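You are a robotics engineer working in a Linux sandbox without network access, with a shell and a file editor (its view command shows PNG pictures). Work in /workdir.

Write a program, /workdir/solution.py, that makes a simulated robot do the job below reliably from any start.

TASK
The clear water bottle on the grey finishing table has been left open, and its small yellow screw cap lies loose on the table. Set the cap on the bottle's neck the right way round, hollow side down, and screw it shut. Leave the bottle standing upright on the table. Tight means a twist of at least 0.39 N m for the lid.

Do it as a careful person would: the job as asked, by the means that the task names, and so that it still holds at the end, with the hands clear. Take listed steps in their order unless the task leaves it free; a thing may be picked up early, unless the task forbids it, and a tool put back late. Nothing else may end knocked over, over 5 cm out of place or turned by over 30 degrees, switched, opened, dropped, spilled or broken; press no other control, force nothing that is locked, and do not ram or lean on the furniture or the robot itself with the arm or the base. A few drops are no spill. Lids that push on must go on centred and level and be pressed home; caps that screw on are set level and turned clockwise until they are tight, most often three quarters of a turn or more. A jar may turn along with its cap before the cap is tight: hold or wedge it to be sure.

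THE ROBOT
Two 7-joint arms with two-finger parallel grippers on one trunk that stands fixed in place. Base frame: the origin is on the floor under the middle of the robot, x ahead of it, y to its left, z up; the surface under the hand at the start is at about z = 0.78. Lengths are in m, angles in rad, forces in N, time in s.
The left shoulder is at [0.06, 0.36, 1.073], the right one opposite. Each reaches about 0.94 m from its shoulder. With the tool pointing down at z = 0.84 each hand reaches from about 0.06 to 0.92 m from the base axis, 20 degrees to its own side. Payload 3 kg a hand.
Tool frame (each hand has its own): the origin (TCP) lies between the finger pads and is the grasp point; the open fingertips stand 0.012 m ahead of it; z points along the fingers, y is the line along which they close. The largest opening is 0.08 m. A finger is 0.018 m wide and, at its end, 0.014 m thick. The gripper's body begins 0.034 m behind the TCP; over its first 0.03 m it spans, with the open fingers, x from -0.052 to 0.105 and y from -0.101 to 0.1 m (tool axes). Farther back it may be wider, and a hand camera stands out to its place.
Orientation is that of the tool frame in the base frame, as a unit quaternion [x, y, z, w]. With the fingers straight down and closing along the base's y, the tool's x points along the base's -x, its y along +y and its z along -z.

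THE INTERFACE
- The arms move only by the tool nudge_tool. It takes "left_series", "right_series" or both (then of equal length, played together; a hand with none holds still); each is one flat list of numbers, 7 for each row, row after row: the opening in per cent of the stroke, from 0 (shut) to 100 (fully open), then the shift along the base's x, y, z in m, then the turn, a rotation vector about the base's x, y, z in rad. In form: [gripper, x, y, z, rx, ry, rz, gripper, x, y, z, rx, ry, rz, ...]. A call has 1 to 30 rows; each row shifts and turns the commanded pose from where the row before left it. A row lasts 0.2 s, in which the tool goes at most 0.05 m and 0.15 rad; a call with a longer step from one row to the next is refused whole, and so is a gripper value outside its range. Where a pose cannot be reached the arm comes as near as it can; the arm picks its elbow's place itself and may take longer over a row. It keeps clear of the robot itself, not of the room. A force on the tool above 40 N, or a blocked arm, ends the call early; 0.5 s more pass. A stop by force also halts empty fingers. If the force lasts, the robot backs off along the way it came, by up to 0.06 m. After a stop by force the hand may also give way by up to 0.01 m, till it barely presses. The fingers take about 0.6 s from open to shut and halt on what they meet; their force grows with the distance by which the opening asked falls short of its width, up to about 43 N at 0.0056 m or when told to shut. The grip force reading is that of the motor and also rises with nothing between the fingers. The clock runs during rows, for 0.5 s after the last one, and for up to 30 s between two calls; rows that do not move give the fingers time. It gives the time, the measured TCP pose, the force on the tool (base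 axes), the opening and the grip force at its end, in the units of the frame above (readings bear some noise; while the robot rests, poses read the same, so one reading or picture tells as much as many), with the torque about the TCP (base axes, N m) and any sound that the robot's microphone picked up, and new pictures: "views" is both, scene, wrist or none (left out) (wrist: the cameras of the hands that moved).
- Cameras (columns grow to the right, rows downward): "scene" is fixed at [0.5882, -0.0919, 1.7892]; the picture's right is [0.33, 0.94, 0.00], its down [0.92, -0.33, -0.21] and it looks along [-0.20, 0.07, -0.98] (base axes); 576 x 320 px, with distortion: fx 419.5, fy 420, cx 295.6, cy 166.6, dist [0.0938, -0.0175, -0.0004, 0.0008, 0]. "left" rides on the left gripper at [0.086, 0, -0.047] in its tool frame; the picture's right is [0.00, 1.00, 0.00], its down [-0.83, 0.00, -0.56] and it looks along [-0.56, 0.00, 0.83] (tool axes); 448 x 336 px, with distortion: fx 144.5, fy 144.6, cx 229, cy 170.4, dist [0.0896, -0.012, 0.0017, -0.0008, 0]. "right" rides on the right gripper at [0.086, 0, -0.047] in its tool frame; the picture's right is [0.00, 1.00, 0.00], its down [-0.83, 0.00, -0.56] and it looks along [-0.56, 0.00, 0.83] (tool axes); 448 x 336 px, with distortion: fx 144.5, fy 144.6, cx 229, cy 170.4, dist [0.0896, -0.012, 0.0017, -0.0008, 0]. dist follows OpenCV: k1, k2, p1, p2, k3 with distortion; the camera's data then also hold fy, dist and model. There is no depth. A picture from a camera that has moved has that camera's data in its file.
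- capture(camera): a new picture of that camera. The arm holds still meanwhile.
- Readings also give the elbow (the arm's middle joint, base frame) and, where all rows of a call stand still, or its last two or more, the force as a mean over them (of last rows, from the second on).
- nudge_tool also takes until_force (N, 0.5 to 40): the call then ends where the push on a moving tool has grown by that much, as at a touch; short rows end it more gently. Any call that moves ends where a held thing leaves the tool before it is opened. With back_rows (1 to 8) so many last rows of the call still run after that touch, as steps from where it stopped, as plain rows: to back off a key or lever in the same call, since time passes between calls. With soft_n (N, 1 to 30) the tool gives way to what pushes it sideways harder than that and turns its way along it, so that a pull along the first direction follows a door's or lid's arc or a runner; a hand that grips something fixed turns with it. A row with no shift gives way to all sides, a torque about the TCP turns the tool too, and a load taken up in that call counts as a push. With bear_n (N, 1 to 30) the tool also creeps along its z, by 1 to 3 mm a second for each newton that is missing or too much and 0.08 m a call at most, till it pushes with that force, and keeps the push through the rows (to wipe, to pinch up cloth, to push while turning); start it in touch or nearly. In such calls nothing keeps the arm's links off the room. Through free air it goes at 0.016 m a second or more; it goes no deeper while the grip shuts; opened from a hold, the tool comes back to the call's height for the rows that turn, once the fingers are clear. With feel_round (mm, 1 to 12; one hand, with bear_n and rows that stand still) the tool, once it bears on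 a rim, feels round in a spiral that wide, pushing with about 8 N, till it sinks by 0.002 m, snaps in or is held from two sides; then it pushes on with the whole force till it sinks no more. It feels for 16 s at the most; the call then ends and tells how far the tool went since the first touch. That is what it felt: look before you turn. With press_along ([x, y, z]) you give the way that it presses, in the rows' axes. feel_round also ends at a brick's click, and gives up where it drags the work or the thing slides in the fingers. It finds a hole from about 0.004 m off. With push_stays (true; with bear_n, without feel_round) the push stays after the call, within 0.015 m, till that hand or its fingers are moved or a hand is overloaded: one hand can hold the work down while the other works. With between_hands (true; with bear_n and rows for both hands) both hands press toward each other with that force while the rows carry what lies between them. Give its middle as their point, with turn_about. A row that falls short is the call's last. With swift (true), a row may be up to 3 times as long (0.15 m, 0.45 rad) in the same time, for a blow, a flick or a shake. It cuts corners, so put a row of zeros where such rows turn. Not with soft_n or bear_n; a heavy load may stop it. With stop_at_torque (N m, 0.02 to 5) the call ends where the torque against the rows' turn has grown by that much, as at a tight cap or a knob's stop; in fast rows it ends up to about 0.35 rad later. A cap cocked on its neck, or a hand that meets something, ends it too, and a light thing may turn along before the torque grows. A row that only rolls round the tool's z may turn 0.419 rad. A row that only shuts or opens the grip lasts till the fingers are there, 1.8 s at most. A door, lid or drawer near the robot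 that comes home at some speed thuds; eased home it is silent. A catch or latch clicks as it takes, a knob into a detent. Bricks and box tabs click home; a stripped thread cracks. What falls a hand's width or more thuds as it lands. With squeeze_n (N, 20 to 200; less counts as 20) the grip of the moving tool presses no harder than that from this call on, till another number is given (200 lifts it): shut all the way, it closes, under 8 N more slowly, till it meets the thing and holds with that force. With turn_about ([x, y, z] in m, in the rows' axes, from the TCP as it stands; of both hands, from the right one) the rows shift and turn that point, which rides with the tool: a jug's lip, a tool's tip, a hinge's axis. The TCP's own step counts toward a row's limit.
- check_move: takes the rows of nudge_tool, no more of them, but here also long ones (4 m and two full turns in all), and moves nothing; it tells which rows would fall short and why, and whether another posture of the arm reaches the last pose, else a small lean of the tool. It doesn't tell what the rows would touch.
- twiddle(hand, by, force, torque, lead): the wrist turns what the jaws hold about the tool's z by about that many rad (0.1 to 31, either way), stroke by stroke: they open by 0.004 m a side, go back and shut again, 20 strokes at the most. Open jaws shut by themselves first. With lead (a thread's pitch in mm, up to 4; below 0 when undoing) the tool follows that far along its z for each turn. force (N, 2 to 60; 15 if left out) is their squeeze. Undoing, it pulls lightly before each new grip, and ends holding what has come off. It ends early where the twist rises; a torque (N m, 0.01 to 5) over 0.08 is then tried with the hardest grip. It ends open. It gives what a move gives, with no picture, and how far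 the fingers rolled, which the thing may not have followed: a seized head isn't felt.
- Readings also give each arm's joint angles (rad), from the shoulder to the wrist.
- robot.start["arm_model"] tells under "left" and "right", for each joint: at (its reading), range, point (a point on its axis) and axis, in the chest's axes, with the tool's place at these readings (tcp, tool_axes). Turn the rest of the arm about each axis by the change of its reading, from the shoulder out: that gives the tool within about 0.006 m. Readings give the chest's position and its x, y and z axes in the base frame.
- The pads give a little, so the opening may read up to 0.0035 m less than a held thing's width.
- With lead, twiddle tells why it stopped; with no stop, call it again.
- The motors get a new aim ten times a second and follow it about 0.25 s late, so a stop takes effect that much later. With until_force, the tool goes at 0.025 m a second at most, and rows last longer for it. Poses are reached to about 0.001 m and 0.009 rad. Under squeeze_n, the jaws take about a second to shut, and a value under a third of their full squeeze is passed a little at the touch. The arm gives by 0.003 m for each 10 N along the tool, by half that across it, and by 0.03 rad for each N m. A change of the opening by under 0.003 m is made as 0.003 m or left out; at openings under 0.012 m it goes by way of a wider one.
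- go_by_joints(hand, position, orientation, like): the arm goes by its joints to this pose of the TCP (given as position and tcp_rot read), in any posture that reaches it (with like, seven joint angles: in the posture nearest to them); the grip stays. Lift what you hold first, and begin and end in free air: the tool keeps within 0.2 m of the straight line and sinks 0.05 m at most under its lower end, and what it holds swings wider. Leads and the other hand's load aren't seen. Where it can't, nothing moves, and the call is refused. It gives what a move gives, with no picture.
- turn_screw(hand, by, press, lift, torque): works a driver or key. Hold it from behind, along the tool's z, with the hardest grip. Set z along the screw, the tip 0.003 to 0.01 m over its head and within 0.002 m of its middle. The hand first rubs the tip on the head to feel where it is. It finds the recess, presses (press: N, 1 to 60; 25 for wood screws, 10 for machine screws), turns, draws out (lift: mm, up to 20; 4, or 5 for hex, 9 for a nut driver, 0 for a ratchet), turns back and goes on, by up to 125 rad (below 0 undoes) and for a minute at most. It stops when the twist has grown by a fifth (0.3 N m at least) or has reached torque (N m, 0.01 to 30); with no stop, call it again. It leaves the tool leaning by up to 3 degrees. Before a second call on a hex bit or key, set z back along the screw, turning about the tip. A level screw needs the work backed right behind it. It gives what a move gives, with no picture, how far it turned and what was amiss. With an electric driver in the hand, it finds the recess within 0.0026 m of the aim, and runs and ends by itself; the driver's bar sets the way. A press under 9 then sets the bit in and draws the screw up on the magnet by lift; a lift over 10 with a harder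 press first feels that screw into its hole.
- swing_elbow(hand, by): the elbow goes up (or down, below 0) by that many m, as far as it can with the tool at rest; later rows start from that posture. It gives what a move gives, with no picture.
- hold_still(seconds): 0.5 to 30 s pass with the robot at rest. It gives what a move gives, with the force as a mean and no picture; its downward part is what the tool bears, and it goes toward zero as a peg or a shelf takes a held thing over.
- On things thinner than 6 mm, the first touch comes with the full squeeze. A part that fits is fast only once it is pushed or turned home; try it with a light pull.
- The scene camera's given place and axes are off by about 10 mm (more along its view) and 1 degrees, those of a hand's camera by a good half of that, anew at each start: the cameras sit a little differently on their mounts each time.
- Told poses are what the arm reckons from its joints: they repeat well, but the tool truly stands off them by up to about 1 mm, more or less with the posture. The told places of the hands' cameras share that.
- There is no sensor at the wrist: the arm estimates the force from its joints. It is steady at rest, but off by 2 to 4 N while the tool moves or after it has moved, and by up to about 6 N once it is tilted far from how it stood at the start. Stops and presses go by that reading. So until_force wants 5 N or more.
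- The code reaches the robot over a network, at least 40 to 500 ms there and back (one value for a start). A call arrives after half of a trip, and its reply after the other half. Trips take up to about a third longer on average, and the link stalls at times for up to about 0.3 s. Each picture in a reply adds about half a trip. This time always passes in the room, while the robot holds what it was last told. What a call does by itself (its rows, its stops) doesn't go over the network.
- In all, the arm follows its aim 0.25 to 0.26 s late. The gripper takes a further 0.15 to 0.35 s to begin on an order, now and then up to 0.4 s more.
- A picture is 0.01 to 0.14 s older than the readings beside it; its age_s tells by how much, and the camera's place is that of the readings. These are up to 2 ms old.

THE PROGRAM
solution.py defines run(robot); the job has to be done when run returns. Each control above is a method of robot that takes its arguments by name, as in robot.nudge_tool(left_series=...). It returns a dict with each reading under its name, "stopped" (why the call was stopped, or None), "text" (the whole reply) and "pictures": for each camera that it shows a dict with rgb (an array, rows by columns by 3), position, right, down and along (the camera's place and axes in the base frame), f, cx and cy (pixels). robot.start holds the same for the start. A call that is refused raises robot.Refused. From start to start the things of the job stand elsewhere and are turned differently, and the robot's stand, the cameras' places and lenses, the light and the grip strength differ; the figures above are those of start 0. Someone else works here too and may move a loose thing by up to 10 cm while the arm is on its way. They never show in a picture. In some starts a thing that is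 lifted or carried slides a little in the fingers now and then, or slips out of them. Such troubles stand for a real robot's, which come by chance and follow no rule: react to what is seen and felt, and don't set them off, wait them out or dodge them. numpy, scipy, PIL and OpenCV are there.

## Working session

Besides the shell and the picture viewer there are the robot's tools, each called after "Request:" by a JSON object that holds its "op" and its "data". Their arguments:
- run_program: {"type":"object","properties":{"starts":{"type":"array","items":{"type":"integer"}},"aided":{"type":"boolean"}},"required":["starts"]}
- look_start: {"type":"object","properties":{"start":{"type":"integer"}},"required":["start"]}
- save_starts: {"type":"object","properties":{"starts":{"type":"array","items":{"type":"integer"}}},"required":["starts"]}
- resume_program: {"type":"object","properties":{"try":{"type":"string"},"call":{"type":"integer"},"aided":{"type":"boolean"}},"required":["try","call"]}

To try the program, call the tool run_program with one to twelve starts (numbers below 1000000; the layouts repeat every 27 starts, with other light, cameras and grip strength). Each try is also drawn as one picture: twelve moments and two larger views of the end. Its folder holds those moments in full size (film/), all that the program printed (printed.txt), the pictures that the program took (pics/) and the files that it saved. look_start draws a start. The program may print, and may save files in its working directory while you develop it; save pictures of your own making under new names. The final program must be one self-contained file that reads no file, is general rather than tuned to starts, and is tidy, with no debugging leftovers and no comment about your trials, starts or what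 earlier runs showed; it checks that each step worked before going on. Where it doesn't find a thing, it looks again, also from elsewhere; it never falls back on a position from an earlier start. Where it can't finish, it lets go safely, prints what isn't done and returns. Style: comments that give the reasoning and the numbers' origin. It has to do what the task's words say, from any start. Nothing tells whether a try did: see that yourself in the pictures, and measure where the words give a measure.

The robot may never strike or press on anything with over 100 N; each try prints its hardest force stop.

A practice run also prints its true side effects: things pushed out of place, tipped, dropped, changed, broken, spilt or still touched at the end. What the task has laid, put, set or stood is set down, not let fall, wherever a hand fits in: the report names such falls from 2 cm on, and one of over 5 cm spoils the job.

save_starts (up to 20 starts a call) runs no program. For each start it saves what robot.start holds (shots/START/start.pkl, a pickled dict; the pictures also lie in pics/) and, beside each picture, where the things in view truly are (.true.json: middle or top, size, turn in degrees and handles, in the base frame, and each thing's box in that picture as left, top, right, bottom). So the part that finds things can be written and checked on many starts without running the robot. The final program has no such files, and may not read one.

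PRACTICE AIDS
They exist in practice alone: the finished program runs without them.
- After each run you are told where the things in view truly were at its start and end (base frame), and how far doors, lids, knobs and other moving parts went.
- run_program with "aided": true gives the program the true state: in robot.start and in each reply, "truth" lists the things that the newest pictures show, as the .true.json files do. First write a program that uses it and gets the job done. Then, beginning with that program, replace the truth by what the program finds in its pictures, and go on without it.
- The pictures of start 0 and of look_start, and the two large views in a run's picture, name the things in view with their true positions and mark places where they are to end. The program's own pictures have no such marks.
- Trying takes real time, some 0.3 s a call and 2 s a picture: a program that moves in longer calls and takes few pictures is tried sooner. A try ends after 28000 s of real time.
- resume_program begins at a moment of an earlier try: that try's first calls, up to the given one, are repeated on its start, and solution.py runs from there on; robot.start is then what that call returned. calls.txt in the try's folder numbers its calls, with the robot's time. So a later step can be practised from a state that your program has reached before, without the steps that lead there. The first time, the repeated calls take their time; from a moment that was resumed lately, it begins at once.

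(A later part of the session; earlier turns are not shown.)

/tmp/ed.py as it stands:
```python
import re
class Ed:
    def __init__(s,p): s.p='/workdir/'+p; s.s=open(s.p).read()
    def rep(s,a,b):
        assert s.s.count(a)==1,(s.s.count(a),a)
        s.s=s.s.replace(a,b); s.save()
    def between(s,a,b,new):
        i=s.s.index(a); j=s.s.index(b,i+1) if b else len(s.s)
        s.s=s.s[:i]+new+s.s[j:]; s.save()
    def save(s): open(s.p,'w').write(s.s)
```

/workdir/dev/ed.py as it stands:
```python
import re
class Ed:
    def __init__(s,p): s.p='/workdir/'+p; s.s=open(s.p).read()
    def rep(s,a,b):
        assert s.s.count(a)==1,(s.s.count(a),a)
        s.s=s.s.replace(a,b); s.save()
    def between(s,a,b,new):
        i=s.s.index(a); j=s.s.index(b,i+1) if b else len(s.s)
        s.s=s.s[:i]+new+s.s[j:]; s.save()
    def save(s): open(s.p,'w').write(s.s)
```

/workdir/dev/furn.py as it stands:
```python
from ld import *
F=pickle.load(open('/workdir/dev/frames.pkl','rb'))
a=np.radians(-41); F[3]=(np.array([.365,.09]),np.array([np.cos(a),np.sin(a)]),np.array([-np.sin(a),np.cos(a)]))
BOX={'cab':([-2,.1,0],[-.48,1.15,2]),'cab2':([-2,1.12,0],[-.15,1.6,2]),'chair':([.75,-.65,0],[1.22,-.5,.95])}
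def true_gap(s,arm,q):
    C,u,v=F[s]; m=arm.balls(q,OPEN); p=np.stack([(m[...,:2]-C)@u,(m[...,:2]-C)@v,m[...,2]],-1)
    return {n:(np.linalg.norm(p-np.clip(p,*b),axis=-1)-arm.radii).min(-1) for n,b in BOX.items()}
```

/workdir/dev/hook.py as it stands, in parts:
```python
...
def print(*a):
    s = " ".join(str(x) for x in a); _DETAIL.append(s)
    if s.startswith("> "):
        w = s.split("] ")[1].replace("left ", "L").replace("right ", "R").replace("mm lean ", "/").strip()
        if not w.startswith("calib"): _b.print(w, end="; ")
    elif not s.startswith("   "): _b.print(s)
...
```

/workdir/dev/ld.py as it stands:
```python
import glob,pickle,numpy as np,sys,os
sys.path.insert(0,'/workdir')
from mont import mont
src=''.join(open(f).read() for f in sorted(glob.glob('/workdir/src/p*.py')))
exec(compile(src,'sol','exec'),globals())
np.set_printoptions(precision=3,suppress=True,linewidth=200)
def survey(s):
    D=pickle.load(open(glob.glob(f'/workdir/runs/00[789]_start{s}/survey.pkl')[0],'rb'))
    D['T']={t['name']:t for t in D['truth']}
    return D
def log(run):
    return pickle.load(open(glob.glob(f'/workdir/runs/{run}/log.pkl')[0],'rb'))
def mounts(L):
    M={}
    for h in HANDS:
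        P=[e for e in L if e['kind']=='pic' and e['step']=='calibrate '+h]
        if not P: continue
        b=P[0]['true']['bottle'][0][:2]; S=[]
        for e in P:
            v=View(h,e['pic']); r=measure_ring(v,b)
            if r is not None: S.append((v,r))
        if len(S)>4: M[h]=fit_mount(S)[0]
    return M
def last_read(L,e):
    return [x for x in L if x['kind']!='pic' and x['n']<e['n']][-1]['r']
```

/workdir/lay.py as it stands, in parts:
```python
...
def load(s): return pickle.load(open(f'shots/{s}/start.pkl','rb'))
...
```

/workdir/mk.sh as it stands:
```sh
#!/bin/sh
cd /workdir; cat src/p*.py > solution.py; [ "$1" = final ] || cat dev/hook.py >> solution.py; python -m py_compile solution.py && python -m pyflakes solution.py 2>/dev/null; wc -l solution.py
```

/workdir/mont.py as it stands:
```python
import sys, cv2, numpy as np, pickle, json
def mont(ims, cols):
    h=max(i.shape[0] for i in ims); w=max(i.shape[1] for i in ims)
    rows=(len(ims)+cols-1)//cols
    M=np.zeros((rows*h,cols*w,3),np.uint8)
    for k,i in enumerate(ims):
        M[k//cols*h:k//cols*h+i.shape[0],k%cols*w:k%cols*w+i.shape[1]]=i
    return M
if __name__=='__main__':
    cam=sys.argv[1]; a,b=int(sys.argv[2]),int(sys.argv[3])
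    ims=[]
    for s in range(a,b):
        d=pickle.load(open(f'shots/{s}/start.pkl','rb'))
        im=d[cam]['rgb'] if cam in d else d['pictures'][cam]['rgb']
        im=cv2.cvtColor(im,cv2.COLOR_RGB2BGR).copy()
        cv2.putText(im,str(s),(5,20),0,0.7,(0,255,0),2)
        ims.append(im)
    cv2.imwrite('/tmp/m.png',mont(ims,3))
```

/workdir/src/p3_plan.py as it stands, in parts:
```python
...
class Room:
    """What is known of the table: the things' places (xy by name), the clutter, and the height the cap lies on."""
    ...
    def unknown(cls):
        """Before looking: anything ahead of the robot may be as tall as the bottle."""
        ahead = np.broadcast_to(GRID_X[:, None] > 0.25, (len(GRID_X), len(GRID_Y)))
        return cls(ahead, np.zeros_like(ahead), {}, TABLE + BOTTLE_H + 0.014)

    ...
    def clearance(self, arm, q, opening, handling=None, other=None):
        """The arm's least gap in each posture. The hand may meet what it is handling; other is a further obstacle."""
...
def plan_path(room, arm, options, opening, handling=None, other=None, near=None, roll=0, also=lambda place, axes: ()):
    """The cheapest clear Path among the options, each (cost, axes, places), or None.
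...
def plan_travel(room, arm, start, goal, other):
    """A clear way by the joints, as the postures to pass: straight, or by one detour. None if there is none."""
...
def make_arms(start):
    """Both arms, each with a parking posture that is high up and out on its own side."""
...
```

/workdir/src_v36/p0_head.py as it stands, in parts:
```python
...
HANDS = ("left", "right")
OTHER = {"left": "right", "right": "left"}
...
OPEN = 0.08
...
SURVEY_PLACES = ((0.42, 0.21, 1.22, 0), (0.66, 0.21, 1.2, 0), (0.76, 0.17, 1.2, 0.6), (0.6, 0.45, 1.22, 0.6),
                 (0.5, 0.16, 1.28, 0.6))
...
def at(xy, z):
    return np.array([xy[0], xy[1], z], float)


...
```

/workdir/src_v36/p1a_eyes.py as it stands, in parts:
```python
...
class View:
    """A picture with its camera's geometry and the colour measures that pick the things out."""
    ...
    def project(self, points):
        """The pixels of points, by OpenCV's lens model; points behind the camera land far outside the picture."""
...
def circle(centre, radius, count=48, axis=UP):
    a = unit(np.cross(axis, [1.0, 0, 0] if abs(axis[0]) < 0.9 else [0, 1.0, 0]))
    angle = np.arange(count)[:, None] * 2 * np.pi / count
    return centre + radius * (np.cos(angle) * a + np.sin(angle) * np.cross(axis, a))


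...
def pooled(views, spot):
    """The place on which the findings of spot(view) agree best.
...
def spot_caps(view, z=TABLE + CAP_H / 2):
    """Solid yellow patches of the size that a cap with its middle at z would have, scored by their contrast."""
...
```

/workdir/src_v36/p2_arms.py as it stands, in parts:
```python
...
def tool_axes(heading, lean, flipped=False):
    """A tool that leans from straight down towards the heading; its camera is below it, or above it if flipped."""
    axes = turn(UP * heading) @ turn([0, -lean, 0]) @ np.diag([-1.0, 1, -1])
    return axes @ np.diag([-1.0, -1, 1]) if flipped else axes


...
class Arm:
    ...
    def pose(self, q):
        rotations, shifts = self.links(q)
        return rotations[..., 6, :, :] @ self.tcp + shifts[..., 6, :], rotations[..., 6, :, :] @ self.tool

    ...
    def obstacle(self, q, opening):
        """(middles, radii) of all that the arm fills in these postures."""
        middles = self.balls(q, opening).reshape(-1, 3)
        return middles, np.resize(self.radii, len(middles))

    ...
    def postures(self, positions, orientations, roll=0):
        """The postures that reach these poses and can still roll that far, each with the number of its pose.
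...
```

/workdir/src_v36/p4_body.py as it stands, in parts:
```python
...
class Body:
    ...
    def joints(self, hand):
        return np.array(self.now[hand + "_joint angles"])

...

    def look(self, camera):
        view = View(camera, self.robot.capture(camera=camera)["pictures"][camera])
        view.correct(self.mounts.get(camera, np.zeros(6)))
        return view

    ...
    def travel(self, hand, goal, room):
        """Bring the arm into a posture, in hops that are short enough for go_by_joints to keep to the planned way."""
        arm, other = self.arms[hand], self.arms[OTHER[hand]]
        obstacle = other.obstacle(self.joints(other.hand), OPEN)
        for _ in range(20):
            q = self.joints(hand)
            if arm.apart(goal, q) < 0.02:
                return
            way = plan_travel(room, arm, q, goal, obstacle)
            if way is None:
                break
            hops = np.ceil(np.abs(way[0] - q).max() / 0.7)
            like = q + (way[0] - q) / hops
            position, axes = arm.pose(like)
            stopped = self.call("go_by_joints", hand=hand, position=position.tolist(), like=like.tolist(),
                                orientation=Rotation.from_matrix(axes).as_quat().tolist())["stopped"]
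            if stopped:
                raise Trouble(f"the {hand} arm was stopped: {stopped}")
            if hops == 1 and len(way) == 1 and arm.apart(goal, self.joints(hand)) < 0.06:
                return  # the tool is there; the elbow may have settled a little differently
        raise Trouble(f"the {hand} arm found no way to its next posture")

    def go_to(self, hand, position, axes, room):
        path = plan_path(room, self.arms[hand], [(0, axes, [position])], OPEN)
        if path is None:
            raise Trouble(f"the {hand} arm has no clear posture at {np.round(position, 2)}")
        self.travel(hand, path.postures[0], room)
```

```bash
cd /workdir; grep -h "twists\|stroke\|screw" runs/036_start196/detail.txt; cat dev/t35.py; for d in runs/03[1-6]_*; do echo "$d $(grep -h 'screw ' $d/detail.txt | tail -1 | cut -d']' -f2) $(grep -h stroke $d/detail.txt | tr -s ' ' | tr '\n' ';')"; done
```

```text
> [93 t=153] screw left 42mm lean -90 right 117mm lean 0
   twists [0.34 0.31 0.26 0.24 0.34 0.48 0.44 0.59 0.64 0.62 0.54 0.51 0.54 0.35]
   stroke 259 14 0.47 True
Done: the bottle is screwed shut.
end: {'cap': ([0.632, -0.307, 1.035], 0)} ['stroke 259 14 0.47 True']
from ld import *
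for f in sorted(glob.glob('/workdir/runs/029_*/log.pkl')+glob.glob('/workdir/runs/03[013]_*/log.pkl')):
    L=pickle.load(open(f,'rb'))['log']; rel=[]; F=0; tl=0
    for e in L:
        if e['kind']!='pic':
            T={t['name']:t for t in e['r'].get('truth',[])}
            F=max(F,*(np.linalg.norm(e['r'][h+'_force']) for h in HANDS))
            if 'water bottle' in T: tl=max(tl,T['water bottle']['tilt'])
            if e['step'].startswith('screw') and 'lid' in T and 'water bottle' in T: rel.append(T['water bottle']['yaw']-T['lid']['yaw'])
    if rel:
        u=np.unwrap(rel,period=360)-rel[0]; print(f[14:26],'max',u.max(),'end',u[-1],'maxF %.0f'%F,'max bottle tilt',tl)
runs/031_start160  screw right 49mm lean -90 left 76mm lean 20  stroke 68 False False; stroke 137 False False; stroke 205 False False; stroke 252 True False; stroke 279 False True;end: {'cap': ([0.566, -0.287, 1.035], 0)} ['stroke 252 True False', 'stroke 279 False True'];
runs/031_start161  screw left 43mm lean -90 right 117mm lean 0  stroke 138 False False; stroke 255 True False; stroke 271 False True;end: {'cap': ([0.661, -0.199, 1.035], 0)} ['stroke 255 True False', 'stroke 271 False True'];
runs/031_start162  screw right 43mm lean -90 left 117mm lean 0  stroke 137 False False; stroke 252 True False; stroke 271 False True;end: {'cap': ([0.592, -0.098, 1.035], 0)} ['stroke 252 True False', 'stroke 271 False True'];
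runs/031_start163  screw right 40mm lean -90 left 50mm lean 20  stroke 69 False False; stroke 137 False False; stroke 206 False False; stroke 261 True False; stroke 272 False True;end: {'cap': ([0.683, -0.133, 1.035], 0)} ['stroke 261 True False', 'stroke 272 False True'];
runs/031_start164  screw left 38mm lean -90 right 95mm lean 0  stroke 137 False False; stroke 250 True False; stroke 269 False True;end: {'cap': ([0.704, -0.143, 1.035], 0)} ['stroke 250 True False', 'stroke 269 False True'];
runs/031_start165  screw left 42mm lean -90 right 111mm lean 0  stroke 137 False False; stroke 267 True False; stroke 294 False True;end: {'cap': ([0.671, -0.094, 1.035], 0)} ['stroke 267 True False', 'stroke 294 False True'];
runs/031_start166  screw left 43mm lean -90 right 110mm lean 0 
runs/031_start167  
runs/031_start168  screw right 32mm lean 90 left 106mm lean 40  stroke 55 False False; stroke 109 False False; stroke 164 False False; stroke 219 False False; stroke 253 True False; stroke 277 False True;end: {'cap': ([0.863, 0.056, 1.035], 0)} ['stroke 253 True False', 'stroke 277 False True'];
runs/031_start169  screw left 42mm lean -90 right 117mm lean 0  stroke 137 False False; stroke 254 True False; stroke 273 False True;end: {'cap': ([0.633, -0.305, 1.035], 0)} ['stroke 254 True False', 'stroke 273 False True'];
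runs/031_start170  screw left 42mm lean -90 right 61mm lean 0  stroke 137 False False; stroke 264 True False; stroke 274 False True;end: {'cap': ([0.582, 0.002, 1.035], 0)} ['stroke 264 True False', 'stroke 274 False True'];
runs/031_start171  screw right 44mm lean -90 left 99mm lean 40  stroke 55 False False; stroke 110 False False; stroke 165 False False; stroke 219 False False; stroke 252 True False; stroke 279 False True;end: {'cap': ([0.706, -0.201, 1.035], 0)} ['stroke 252 True False', 'stroke 279 False True'];
runs/032_start160  screw left 42mm lean -90 right 117mm lean 0 
runs/032_start161  screw left 43mm lean -90 right 117mm lean 0 
runs/032_start163  screw right 37mm lean -90 left 50mm lean 20 
runs/032_start166  screw left 44mm lean -90 right 112mm lean 20 
runs/032_start167  screw right 47mm lean -90 left 44mm lean 0 
runs/032_start170  screw left 45mm lean -90 right 41mm lean 0 
runs/033_start160  screw right 49mm lean -90 left 78mm lean 20  stroke 68 False False; stroke 137 False False; stroke 206 False False; stroke 257 True False; stroke 287 False True;end: {'cap': ([0.567, -0.286, 1.035], 0)} ['stroke 257 True False', 'stroke 287 False True'];
runs/033_start161  screw left 43mm lean -90 right 117mm lean 0  stroke 137 False False; stroke 256 True False; stroke 270 False True;end: {'cap': ([0.66, -0.199, 1.035], 0)} ['stroke 256 True False', 'stroke 270 False True'];
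runs/033_start166  screw right 42mm lean -90 left 117mm lean 0  stroke 138 False False; stroke 256 True False; stroke 286 False True;end: {'cap': ([0.739, 0.045, 1.035], 0)} ['stroke 256 True False', 'stroke 286 False True'];
runs/033_start172  screw left 42mm lean -90 right 117mm lean 0  stroke 137 False False; stroke 251 True False; stroke 270 False True;end: {'cap': ([0.674, -0.129, 1.035], 0)} ['stroke 251 True False', 'stroke 270 False True'];
runs/033_start173  screw left 45mm lean -90 right 112mm lean 20  stroke 69 False False; stroke 137 False False; stroke 206 False False; stroke 255 True False; stroke 280 False True;end: {'cap': ([0.805, -0.154, 1.035], 0)} ['stroke 255 True False', 'stroke 280 False True'];
runs/033_start174  
runs/034_start175  screw right 28mm lean -90 left 117mm lean 0  stroke 196 14 -0.05 False; stroke 268 8 0.7 True;end: {'cap': ([0.691, 0.19, 1.035], 0)} ['stroke 196 14 -0.05 False', 'stroke 268 8 0.7 True'];
runs/034_start176  screw left 48mm lean -90 right 89mm lean 0  stroke 261 8 0.7 True;end: {'cap': ([0.76, -0.094, 1.035], 0)} ['stroke 261 8 0.7 True'];
runs/034_start177  screw right 30mm lean -90 left 46mm lean 60  stroke 46 14 -0.12 False; stroke 268 14 0.61 True;end: {'cap': ([0.787, -0.192, 1.035], 0)} ['stroke 46 14 -0.12 False', 'stroke 268 14 0.61 True'];
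runs/034_start178  screw right 44mm lean -90 left 117mm lean 0  stroke 268 9 0.7 True;end: {'cap': ([0.602, -0.103, 1.035], 0)} ['stroke 268 9 0.7 True'];
runs/035_start179  screw left 37mm lean 90 right 80mm lean 20  stroke 250 6 0.68 True;end: {} ['stroke 250 6 0.68 True'];
runs/035_start180  screw right 51mm lean -90 left 112mm lean 20  stroke 257 8 0.7 True;end: {} ['stroke 257 8 0.7 True'];
runs/035_start181  screw left 43mm lean -90 right 117mm lean 0  stroke 253 14 0.61 True;end: {} ['stroke 253 14 0.61 True'];
runs/035_start182  screw right 46mm lean -90 left 47mm lean 0  stroke 264 9 0.68 True;end: {} ['stroke 264 9 0.68 True'];
runs/035_start183  screw left 43mm lean -90 right 117mm lean 0  stroke 250 9 0.7 True;end: {} ['stroke 250 9 0.7 True'];
runs/035_start184  screw right 44mm lean -90 left 60mm lean 40  stroke 274 5 0.7 True;end: {} ['stroke 274 5 0.7 True'];
runs/035_start185  screw left 39mm lean -90 right 117mm lean 0  stroke 260 6 0.72 True;end: {} ['stroke 260 6 0.72 True'];
runs/035_start186  screw left 47mm lean -90 right 117mm lean 0  stroke 255 14 0.54 True;end: {} ['stroke 255 14 0.54 True'];
runs/035_start187  screw right 49mm lean -90 left 81mm lean 20  stroke 101 14 0.09 False; stroke 255 13 0.74 True;end: {} ['stroke 101 14 0.09 False', 'stroke 255 13 0.74 True'];
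runs/035_start188  screw left 43mm lean -90 right 117mm lean 0  stroke 251 8 0.74 True;end: {} ['stroke 251 8 0.74 True'];
runs/035_start189  screw right 43mm lean -90 left 117mm lean 0  stroke 255 8 0.69 True;end: {} ['stroke 255 8 0.69 True'];
runs/035_start190  screw right 38mm lean -90 left 48mm lean 20  stroke 255 5 0.69 True;end: {} ['stroke 255 5 0.69 True'];
runs/036_start191  screw left 42mm lean -90 right 99mm lean 0  stroke 250 8 0.7 True;end: {'cap': ([0.706, -0.143, 1.035], 0)} ['stroke 250 8 0.7 True'];
runs/036_start192  screw left 42mm lean -90 right 112mm lean 0  stroke 255 5 0.71 True;end: {'cap': ([0.674, -0.098, 1.035], 0)} ['stroke 255 5 0.71 True'];
runs/036_start193  screw right 43mm lean -90 left 117mm lean 0  stroke 256 12 0.75 True;end: {'cap': ([0.74, 0.045, 1.035], 0)} ['stroke 256 12 0.75 True'];
runs/036_start194  screw right 43mm lean -90 left 60mm lean 0  stroke 260 14 0.56 True;end: {'cap': ([0.573, 0.004, 1.035], 0)} ['stroke 260 14 0.56 True'];
runs/036_start195  screw right 31mm lean 90 left 106mm lean 40  stroke 261 4 0.72 True;end: {'cap': ([0.864, 0.056, 1.035], 0)} ['stroke 261 4 0.72 True'];
runs/036_start196  screw left 42mm lean -90 right 117mm lean 0  stroke 259 14 0.47 True;end: {'cap': ([0.632, -0.307, 1.035], 0)} ['stroke 259 14 0.47 True'];
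runs/036_start197  screw left 43mm lean -90 right 80mm lean 0  stroke 257 14 0.57 True;end: {'cap': ([0.581, 0.002, 1.035], 0)} ['stroke 257 14 0.57 True'];
runs/036_start198  screw left 43mm lean -90 right 117mm lean 0  stroke 261 9 0.68 True;end: {'cap': ([0.706, -0.202, 1.035], 0)} ['stroke 261 9 0.68 True'];
runs/036_start199  
runs/036_start200  screw left 45mm lean -90 right 112mm lean 20  stroke 256 5 0.73 True;end: {'cap': ([0.802, -0.154, 1.035], 0)} ['stroke 256 5 0.73 True'];
runs/036_start201  
runs/036_start202  screw left 44mm lean -90 right 34mm lean 40  stroke 258 5 0.71 True;end: {'cap': ([0.689, 0.187, 1.035], 0)} ['stroke 258 5 0.71 True'];
```

```bash
cd /workdir; ./mk.sh; python -c "import solution"
```

```text
1873 solution.py
```

Request:
{"op": "run_program", "data": {"starts": [199,217,219,203,206,222,229,204,221,201,209,210], "aided": true}}

```text
start 199: the program ran to its end; ended at 477 s after 245 calls; force stops 0; side effects: none; picture: runs/037_start199/film.png
truly, at the start (base frame, m): water bottle middle [0.673, -0.13, 0.909], turned -120.0 degrees; drink flask middle [0.597, 0.095, 0.906], turned -140.0 degrees
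truly, at the end (base frame, m): water bottle middle [0.671, -0.132, 0.909], turned -122.0 degrees
survey; pick_cap L37/25; seat_cap L113/25; Trouble: what was held has left the fingers.
survey; saw cap [0.772  0.1129] 0.78 true (array([0.774, 0.112, 0.786]), 180)
pick_cap L43/35; Trouble: what was held has left the fingers.
survey; Trouble: the left arm found no way to its next posture.
survey; saw cap [0.7665 0.1205] 0.78 true (array([0.769, 0.119, 0.786]), 180)
pick_cap L45/35; turn_over L108/-55 R65/90; seat_cap R107/0; screw L44/-90 R113/0; Done: the bottle is screwed shut.
end: {'cap': ([0.671, -0.132, 1.035], 0)} ['stroke 255 7 0.71 True']

start 217: the program ran to its end; ended at 544 s after 285 calls; force stops 0; side effects: none; picture: runs/037_start217/film.png
truly, at the start (base frame, m): water bottle middle [0.683, -0.132, 0.909], turned 131.0 degrees; drink flask middle [0.605, -0.058, 0.906], turned -133.0 degrees
truly, at the end (base frame, m): water bottle middle [0.685, -0.13, 0.909], turned 125.0 degrees
survey; pick_cap L56/25; seat_cap L50/25; Trouble: what was held has left the fingers.
survey; saw cap [0.795  0.0298] 0.78 true (array([0.794, 0.025, 0.786]), 0)
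carry flask L50/0; carry bottle R65/0; Trouble: what was held has left the fingers.
survey; Trouble: the left arm found no way to its next posture.
survey; saw cap [0.7939 0.0284] 0.78 true (array([0.794, 0.025, 0.786]), 0)
carry bottle R122/0; pick_cap R20/25; seat_cap R107/25; screw L48/-90 R117/0; carry flask L112/0; carry bottle R54/0; Done: the bottle is screwed shut.
end: {'cap': ([0.685, -0.13, 1.035], 0)} ['stroke 250 9 0.72 True']

start 219: the program ran to its end; ended at 268 s after 159 calls; force stops 0; side effects: none; picture: runs/037_start219/film.png
truly, at the start (base frame, m): water bottle middle [0.674, -0.098, 0.909], turned 31.0 degrees; drink flask middle [0.553, 0.122, 0.906], turned -132.0 degrees; lid middle [0.73, 0.191, 0.786], turned -132.0 degrees
truly, at the end (base frame, m): water bottle middle [0.672, -0.095, 0.909], turned 31.0 degrees
survey; pick_cap L40/25; seat_cap L113/25; screw L42/-90 R117/0; Done: the bottle is screwed shut.
end: {'cap': ([0.672, -0.095, 1.035], 0)} ['stroke 250 14 0.65 True']

start 203: the program ran to its end; ended at 306 s after 168 calls; force stops 0; side effects: none; picture: runs/037_start203/film.png
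truly, at the start (base frame, m): water bottle middle [0.761, -0.095, 0.909], turned 145.0 degrees; drink flask middle [0.559, 0.133, 0.906], turned -129.0 degrees; lid middle [0.732, 0.213, 0.786], turned -129.0 degrees
truly, at the end (base frame, m): water bottle middle [0.758, -0.094, 0.909], turned 144.0 degrees
survey; pick_cap L45/35; seat_cap L110/35; screw L48/-90 R117/0; Done: the bottle is screwed shut.
end: {'cap': ([0.758, -0.094, 1.035], 0)} ['stroke 266 14 0.57 True']

start 206: the program ran to its end; ended at 332 s after 196 calls; force stops 0; side effects: none; picture: runs/037_start206/film.png
truly, at the start (base frame, m): water bottle middle [0.819, -0.171, 0.909], turned -154.0 degrees; drink flask middle [0.713, 0.012, 0.906], turned -129.0 degrees
truly, at the end (base frame, m): water bottle middle [0.818, -0.174, 0.909], turned -153.0 degrees
survey; carry bottle R50/20; pick_cap L45/35; seat_cap L42/35; screw R43/-90 L41/20; carry bottle R70/20; Done: the bottle is screwed shut.
end: {'cap': ([0.818, -0.174, 1.035], 0)} ['stroke 258 4 0.74 True']

start 222: the program ran to its end; ended at 936 s after 511 calls; force stops 0; side effects: none; picture: runs/037_start222/film.png
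truly, at the start (base frame, m): water bottle middle [0.864, 0.055, 0.909], turned 18.0 degrees; drink flask middle [0.542, 0.326, 0.906], turned -139.0 degrees
truly, at the end (base frame, m): water bottle middle [0.864, 0.055, 0.909], turned 18.0 degrees; drink flask middle [0.512, 0.308, 0.906], turned -139.0 degrees
survey; pick_cap L37/42; seat_cap L108/42; Trouble: what was held has left the fingers.
survey; saw cap [0.6987 0.4399] 0.78 true (array([0.697, 0.439, 0.786]), 180)
pick_cap L34/42; Trouble: what was held has left the fingers.
survey; Trouble: the left arm found no way to its next posture.
survey; saw cap [0.6834 0.4626] 0.78 true (array([0.683, 0.461, 0.786]), 180)
pick_cap L37/42; turn_over L76/-62 R64/90; Trouble: what was held has left the fingers.
survey; saw cap [0.5382 0.418 ] 0.78 true (array([0.54 , 0.417, 0.786]), 180)
carry flask L73/0; pick_cap L34/42; turn_over L58/-48 R78/90; lay_cap R60/0; pick_cap L37/42; seat_cap L108/42; Trouble: what was held has left the fingers.
survey; Trouble: the right arm found no way to its next posture.
survey; saw cap [1.0572 0.3055] 0.78 true (array([0.957, 0.175, 0.797]), 100)
Trouble: no clear way to do the job was found.
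survey; saw cap [1.0554 0.3042] 0.78 true (array([0.957, 0.175, 0.797]), 100)
Trouble: no clear way to do the job was found.
survey; Trouble: the right arm found no way to its next posture.
survey; saw cap [1.0565 0.3047] 0.78 true (array([0.957, 0.175, 0.797]), 100)
Trouble: no clear way to do the job was found.
survey; saw cap [1.0552 0.3042] 0.78 true (array([0.957, 0.175, 0.797]), 100)
Trouble: no clear way to do the job was found.
Not done: the cap is not on the bottle.
end: {'cap': ([0.957, 0.175, 0.797], 100)} []

start 229: the program ran to its end; ended at 264 s after 169 calls; force stops 0; side effects: none; picture: runs/037_start229/film.png
truly, at the start (base frame, m): water bottle middle [0.69, 0.187, 0.909], turned 79.0 degrees; drink flask middle [0.475, 0.456, 0.906], turned -134.0 degrees
truly, at the end (base frame, m): water bottle middle [0.69, 0.189, 0.909], turned 78.0 degrees; drink flask middle [0.475, 0.456, 0.906], turned -134.0 degrees; lid middle [0.69, 0.189, 1.035], turned -67.0 degrees
survey; pick_cap L44/15; seat_cap L115/15; screw R43/-90 L114/0; Done: the bottle is screwed shut.
end: {'cap': ([0.69, 0.189, 1.035], 0)} ['stroke 253 9 0.71 True']

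start 204: the program ran to its end; ended at 294 s after 193 calls; force stops 0; side effects: none; picture: runs/037_start204/film.png
truly, at the start (base frame, m): water bottle middle [0.787, -0.191, 0.909], turned 16.0 degrees; drink flask middle [0.614, -0.258, 0.906], turned -84.0 degrees
truly, at the end (base frame, m): water bottle middle [0.786, -0.192, 0.909], turned 16.0 degrees
survey; pick_cap R57/0; seat_cap R79/0; screw R30/-90 L46/60; Done: the bottle is screwed shut.
end: {'cap': ([0.786, -0.192, 1.035], 0)} ['stroke 228 14 0.17 False', 'stroke 271 8 0.71 True']

start 221: the program ran to its end; ended at 231 s after 144 calls; force stops 0; side effects: none; picture: runs/037_start221/film.png
truly, at the start (base frame, m): water bottle middle [0.573, 0.003, 0.909], turned 98.0 degrees; drink flask middle [0.422, -0.055, 0.906], turned -96.0 degrees
truly, at the end (base frame, m): water bottle middle [0.572, 0.005, 0.909], turned 97.0 degrees
survey; pick_cap R39/0; seat_cap R65/0; screw R43/-90 L61/0; Done: the bottle is screwed shut.
end: {'cap': ([0.572, 0.005, 1.035], 0)} ['stroke 252 8 0.69 True']

start 201: the program ran to its end; ended at 465 s after 274 calls; force stops 0; side effects: none; picture: runs/037_start201/film.png
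truly, at the start (base frame, m): water bottle middle [0.855, -0.043, 0.909], turned 91.0 degrees; drink flask middle [0.639, 0.233, 0.906], turned -141.0 degrees
truly, at the end (base frame, m): water bottle middle [0.82, -0.039, 0.909], turned 90.0 degrees
survey; carry bottle L121/40; Trouble: what was held has left the fingers.
survey; saw cap [0.796  0.3108] 0.78 true (array([0.795, 0.31 , 0.786]), 0)
carry bottle L122/40; Trouble: what was held has left the fingers.
survey; Trouble: the right arm found no way to its next posture.
survey; saw cap [0.7959 0.3129] 0.78 true (array([0.795, 0.31 , 0.786]), 0)
carry bottle L119/40; pick_cap L37/42; seat_cap L108/42; screw L53/-90 R112/20; Done: the bottle is screwed shut.
end: {'cap': ([0.82, -0.039, 1.035], 0)} ['stroke 252 5 0.7 True']

start 209: the program ran to its end; ended at 267 s after 160 calls; force stops 0; side effects: none; picture: runs/037_start209/film.png
truly, at the start (base frame, m): water bottle middle [0.425, 0.01, 0.909], turned -14.0 degrees; statement stack middle [0.675, 0.201, 0.825], turned -85.0 degrees; statement stack middle [0.675, 0.201, 0.795], turned -89.0 degrees
truly, at the end (base frame, m): water bottle middle [0.425, -0.024, 0.909], turned -14.0 degrees
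survey; carry bottle L65/0; pick_cap R39/25; seat_cap R69/25; screw L46/-90 R44/0; Done: the bottle is screwed shut.
end: {'cap': ([0.425, -0.024, 1.035], 0)} ['stroke 252 10 0.68 True']

start 210: the program ran to its end; ended at 238 s after 161 calls; force stops 0; side effects: none; picture: runs/037_start210/film.png
truly, at the start (base frame, m): water bottle middle [0.763, -0.091, 0.909], turned -25.0 degrees; drink flask middle [0.354, -0.09, 0.906], turned -93.0 degrees; statement stack middle [0.681, 0.153, 0.825], turned -89.0 degrees; lid middle [0.426, 0.076, 0.786], turned -93.0 degrees; statement stack middle [0.681, 0.153, 0.795], turned -93.0 degrees
truly, at the end (base frame, m): water bottle middle [0.761, -0.089, 0.909], turned -26.0 degrees
survey; pick_cap R47/15; seat_cap R115/15; screw L48/-90 R117/0; Done: the bottle is screwed shut.
end: {'cap': ([0.761, -0.089, 1.035], 0)} ['stroke 271 14 0.63 True']
```

```bash
cd /workdir; cd dev; export OMP_NUM_THREADS=1; grep -B2 -A1 "no way" ../runs/037_start{199,201}/detail.txt | cut -c1-200; cat > t61.py <<'E'
from furn import *
J=pickle.load(open('joints.pkl','rb'))
S={int(r.split('start')[1])%27:D['start'] for r,D in J.items()}
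U=Room.unknown()
for s in (1,10,12,6):
    A=make_arms(S[s])
    for hd in (0,-.5,.5):
        Q={h:A[h].parked for h in HANDS}; t=''
        for x,y,z,lean in SURVEY_PLACES:
            for h in sorted(HANDS,key=lambda h:A[h].pose(Q[h])[0][1]*A[h].side):
                arm=A[h]; ob=A[OTHER[h]].obstacle(Q[OTHER[h]],OPEN)
                p=plan_path(U,arm,[(0,tool_axes(hd*arm.side,lean,lean>0),[np.array([x,y*arm.side,z])])],OPEN)
                w=plan_travel(U,arm,Q[h],p.postures[0],ob); Q[h]=p.postures[0]
                t+=f' {h[0]}{U.clearance(arm,Q[h],OPEN,other=ob)*1e3:.0f}/{w and len(w)}'
        print(s,hd,t)
E
python t61.py
```

```text
../runs/037_start199/detail.txt-Trouble: what was held has left the fingers.
../runs/037_start199/detail.txt-> [110 t=205] survey 
../runs/037_start199/detail.txt:Trouble: the left arm found no way to its next posture.
../runs/037_start199/detail.txt-> [115 t=212] survey 
--
../runs/037_start201/detail.txt-Trouble: what was held has left the fingers.
../runs/037_start201/detail.txt-> [122 t=203] survey 
../runs/037_start201/detail.txt:Trouble: the right arm found no way to its next posture.
../runs/037_start201/detail.txt-> [127 t=208] survey 
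1 0  r44/1 l45/1 l120/1 r120/1 r112/1 l112/1 r60/1 l60/1 r45/1 l45/1
1 -0.5  r47/1 l47/1 r116/1 l116/1 r78/1 l78/1 r95/1 l95/1 r32/2 l32/2
1 0.5  r68/2 l-60/None r120/1 l120/2 l118/1 r105/1 r61/1 l61/1 r58/1 l58/1
10 0  r45/1 l44/1 l120/1 r120/1 r112/1 l112/1 l60/1 r60/1 l44/1 r45/1
10 -0.5  r47/1 l47/1 l116/1 r116/1 l78/1 r78/1 l95/1 r95/1 l32/2 r32/2
10 0.5  r67/2 l-60/None l120/1 r101/1 l117/1 r105/1 l61/1 r61/1 l58/1 r58/1
12 0  l44/1 r44/1 r120/1 l120/1 r112/1 l112/1 r60/1 l60/1 r44/1 l45/1
12 -0.5  l47/1 r47/1 r116/1 l116/1 r78/1 l78/1 r95/1 l95/1 r32/2 l32/2
12 0.5  l67/2 r-60/None l120/1 r101/1 r117/1 l105/1 r61/1 l61/1 r58/1 l58/1
6 0  l44/1 r44/1 l119/1 r120/1 l111/1 r112/1 r60/1 l60/1 r44/1 l44/1
6 -0.5  l47/1 r47/1 l116/1 r116/1 l78/1 r78/1 r95/1 l95/1 r32/2 l32/2
6 0.5  l67/2 r-60/None l120/1 r120/2 l117/1 r105/1 r61/1 l61/1 r52/1 l58/1
```

```bash
cd /workdir; python - <<'E'
import sys; sys.path.insert(0,'dev')
from ed import Ed
e=Ed('src/p4_body.py')
e.rep('''        arm, other = self.arms[hand], self.arms[OTHER[hand]]
        obstacle = other.obstacle(self.joints(other.hand), OPEN)
        for _ in range(20):''','''        arm = self.arms[hand]
        for _ in range(20):''')
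e.rep("plan_travel(room, arm, q, goal, obstacle)","plan_travel(room, arm, q, goal, self.bulk(OTHER[hand]))")
e.rep('''    def look(self, camera):''','''    def bulk(self, hand):
        return self.arms[hand].obstacle(self.joints(hand), OPEN)

    def look(self, camera):''')
e.rep("[(0, axes, [position])], OPEN)","[(0, axes, [position])], OPEN, other=self.bulk(OTHER[hand]))")
E
cd dev; sed -i 's/z\])\])\],OPEN)/z])])],OPEN,other=ob)/; s/for s in (1,10,12,6)/for s in range(27)/' t61.py; OMP_NUM_THREADS=1 python t61.py | awk '$2==0.5 || /None/'
```

```text
0 0.5  l68/2 r42/1 l120/2 r101/1 l118/1 r105/1 r61/1 l61/1 r58/1 l52/1
1 0.5  r68/2 l42/1 r120/2 l120/1 l118/1 r105/1 r61/1 l61/1 r58/1 l58/1
2 0.5  r68/2 l42/1 r101/1 l120/1 r118/1 l105/1 l61/1 r61/1 l52/1 r58/1
3 0.5  r68/2 l42/1 l120/1 r120/2 l118/1 r105/1 r61/1 l61/1 r58/1 l58/1
4 0.5  l68/2 r42/1 r120/1 l120/2 l117/1 r105/1 l61/1 r61/1 l58/1 r52/1
5 0.5  l68/2 r42/1 l101/1 r120/1 l117/1 r105/1 r61/1 l61/1 r52/1 l58/1
6 0.5  l67/2 r42/1 l120/2 r120/1 l117/1 r105/1 r61/1 l61/1 r52/1 l58/1
7 0.5  l68/2 r42/1 r101/1 l120/2 r117/1 l105/1 r61/1 l61/1 r58/1 l52/1
8 0.5  r67/2 l42/1 r120/2 l101/1 r117/1 l105/1 r61/1 l61/1 r58/1 l58/1
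9 0.5  r67/2 l42/1 r120/2 l120/1 r117/1 l105/1 l61/1 r61/1 l52/1 r58/1
10 0.5  r67/2 l42/1 l120/1 r101/1 l117/1 r105/1 l61/1 r61/1 l58/1 r58/1
11 0.5  r67/2 l42/1 l120/1 r120/2 r117/1 l105/1 l61/1 r61/1 r58/1 l58/1
12 0.5  l67/2 r42/1 r101/1 l120/2 r117/1 l105/1 r61/1 l61/1 r58/1 l58/1
13 0.5  r67/2 l42/1 l101/1 r120/2 l117/1 r105/1 r61/1 l96/1 r52/1 l58/1
14 0.5  l68/2 r42/1 l120/2 r120/1 l118/1 r105/1 r61/1 l61/1 r58/1 l58/1
15 0.5  r68/2 l42/1 l120/1 r101/1 l117/1 r105/1 l61/1 r61/1 l52/1 r58/1
16 0.5  l68/2 r42/1 r120/1 l120/2 l118/1 r105/1 r61/1 l61/1 l58/1 r58/1
17 0.5  r67/2 l42/1 l120/1 r120/2 r117/1 l105/1 l61/1 r61/1 l58/1 r58/1
18 0.5  l68/2 r42/1 r120/1 l120/2 r117/1 l105/1 l61/1 r61/1 l58/1 r52/1
19 0.5  r68/2 l42/1 r101/1 l120/1 r117/1 l105/1 l61/1 r61/1 l52/1 r58/1
20 0.5  r68/2 l42/1 r120/2 l101/1 r117/1 l105/1 r61/1 l61/1 r58/1 l58/1
21 0.5  r68/2 l42/1 l120/1 r101/1 l118/1 r105/1 r61/1 l61/1 r58/1 l52/1
22 0.5  r68/2 l42/1 l120/1 r120/2 l117/1 r105/1 l61/1 r61/1 l52/1 r58/1
23 0.5  l68/2 r42/1 l120/2 r120/1 r117/1 l105/1 r61/1 l61/1 r58/1 l52/1
24 0.5  r68/2 l42/1 l120/1 r120/2 l117/1 r105/1 l61/1 r61/1 l52/1 r58/1
25 0.5  r68/2 l42/1 l120/1 r120/2 l118/1 r105/1 l61/1 r61/1 l52/1 r58/1
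26 0.5  l68/2 r42/1 l120/2 r120/1 l117/1 r105/1 r61/1 l61/1 r58/1 l52/1
```

```bash
cd /workdir/dev; export OMP_NUM_THREADS=1; cat t43.py; grep -n "survey" ../runs/037_start222/detail.txt | cut -c1-60
```

```text
from tm import *
for a in sys.argv[1:]:
    run,k=a.split(':'); J,G=job_at(run,int(k))
    for n in range(5,len(J.views)+1,2):
        print(run,n,{round(z,3):(lambda f:(f.xy,round(float(f.score),2)))(pooled(J.views[:n],lambda v: spot_caps(v,z+CAP_H/2))) for z in (TABLE,TABLE+.06,SEATED_Z-CAP_H/2)}, pooled(J.views[:n],spot_rings))
    for v in J.views: print('  ',v.camera,[(xy.round(3),round(s,2)) for xy,s in spot_caps(v,SEATED_Z)], v.project(at(G[-1]['true']['bottle'][0],SEATED_Z)).round())
1:> [0 t=0] survey 
18:> [78 t=127] survey 
27:> [131 t=224] survey 
29:> [136 t=230] survey 
40:> [190 t=329] survey 
72:> [301 t=565] survey 
74:> [306 t=571] survey 
77:> [332 t=609] survey 
80:> [397 t=727] survey 
82:> [405 t=744] survey 
85:> [436 t=792] survey 
```

```bash
cd /workdir/dev; export OMP_NUM_THREADS=1; cat > t62.py <<'E'
from ld import *
L=log('037_start222')['log']
V=[View(e['cam'],e['pic']) for e in L if e['kind']=='pic' and 306<e['n']<=332]
ims=[]
for v in V:
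    c=spot_caps(v); print(v.camera,[(xy.round(3),round(s,2)) for xy,s in c])
    im=cv2.resize(np.clip(v.rgb[...,::-1],0,255).astype(np.uint8),None,fx=1.4,fy=1.4)
    for xy,s in c: cv2.circle(im,tuple((v.project(at(xy,.786))*1.4).astype(int).tolist()),12,(0,0,255))
    if v.camera!='scene': ims.append(im)
print(pooled(V,spot_caps),len(V))
cv2.imwrite('/tmp/m.png',mont(ims,3))
E
python t62.py
```

```text
scene [(array([1.022, 0.273]), 0.4)]
left []
right []
right [(array([1.059, 0.292]), 0.19)]
left []
left []
right [(array([1.044, 0.306]), 0.37)]
Found(xy=array([1.047, 0.303]), score=np.float64(0.4397111582297646)) 7
```

View /tmp/m.png

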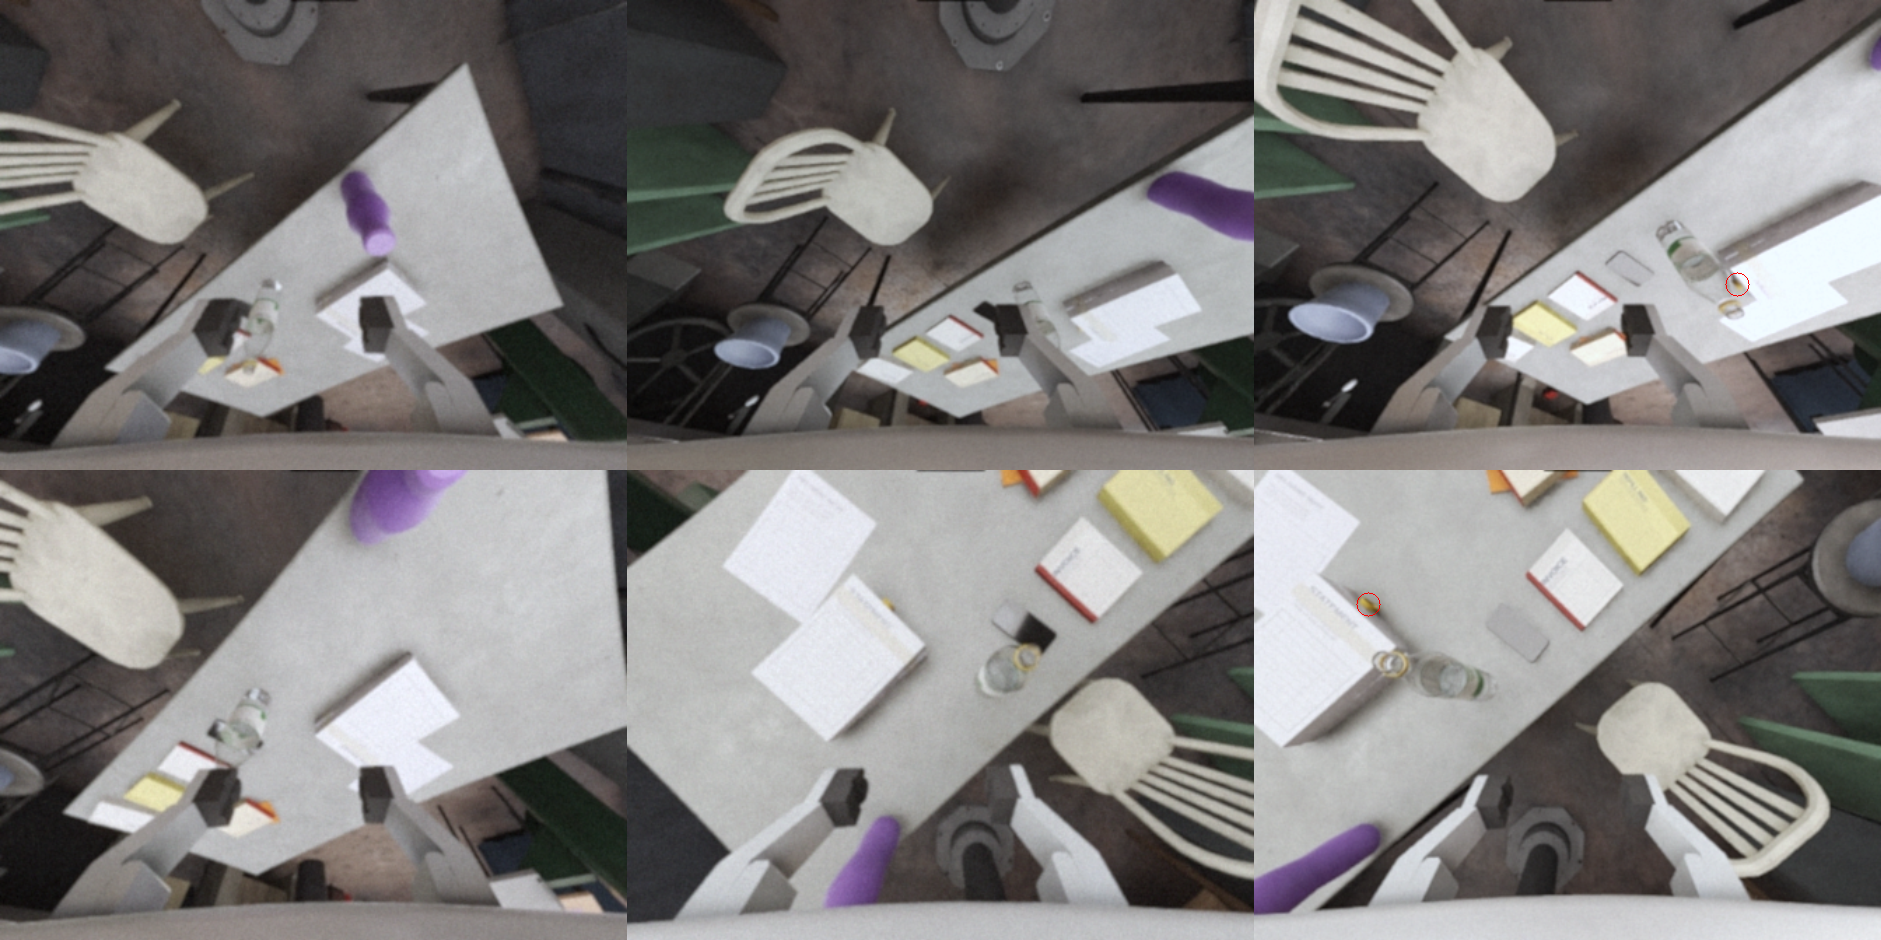

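```bash
cd /workdir; ./mk.sh; python -c "import solution"
```

```text
1875 solution.py
```

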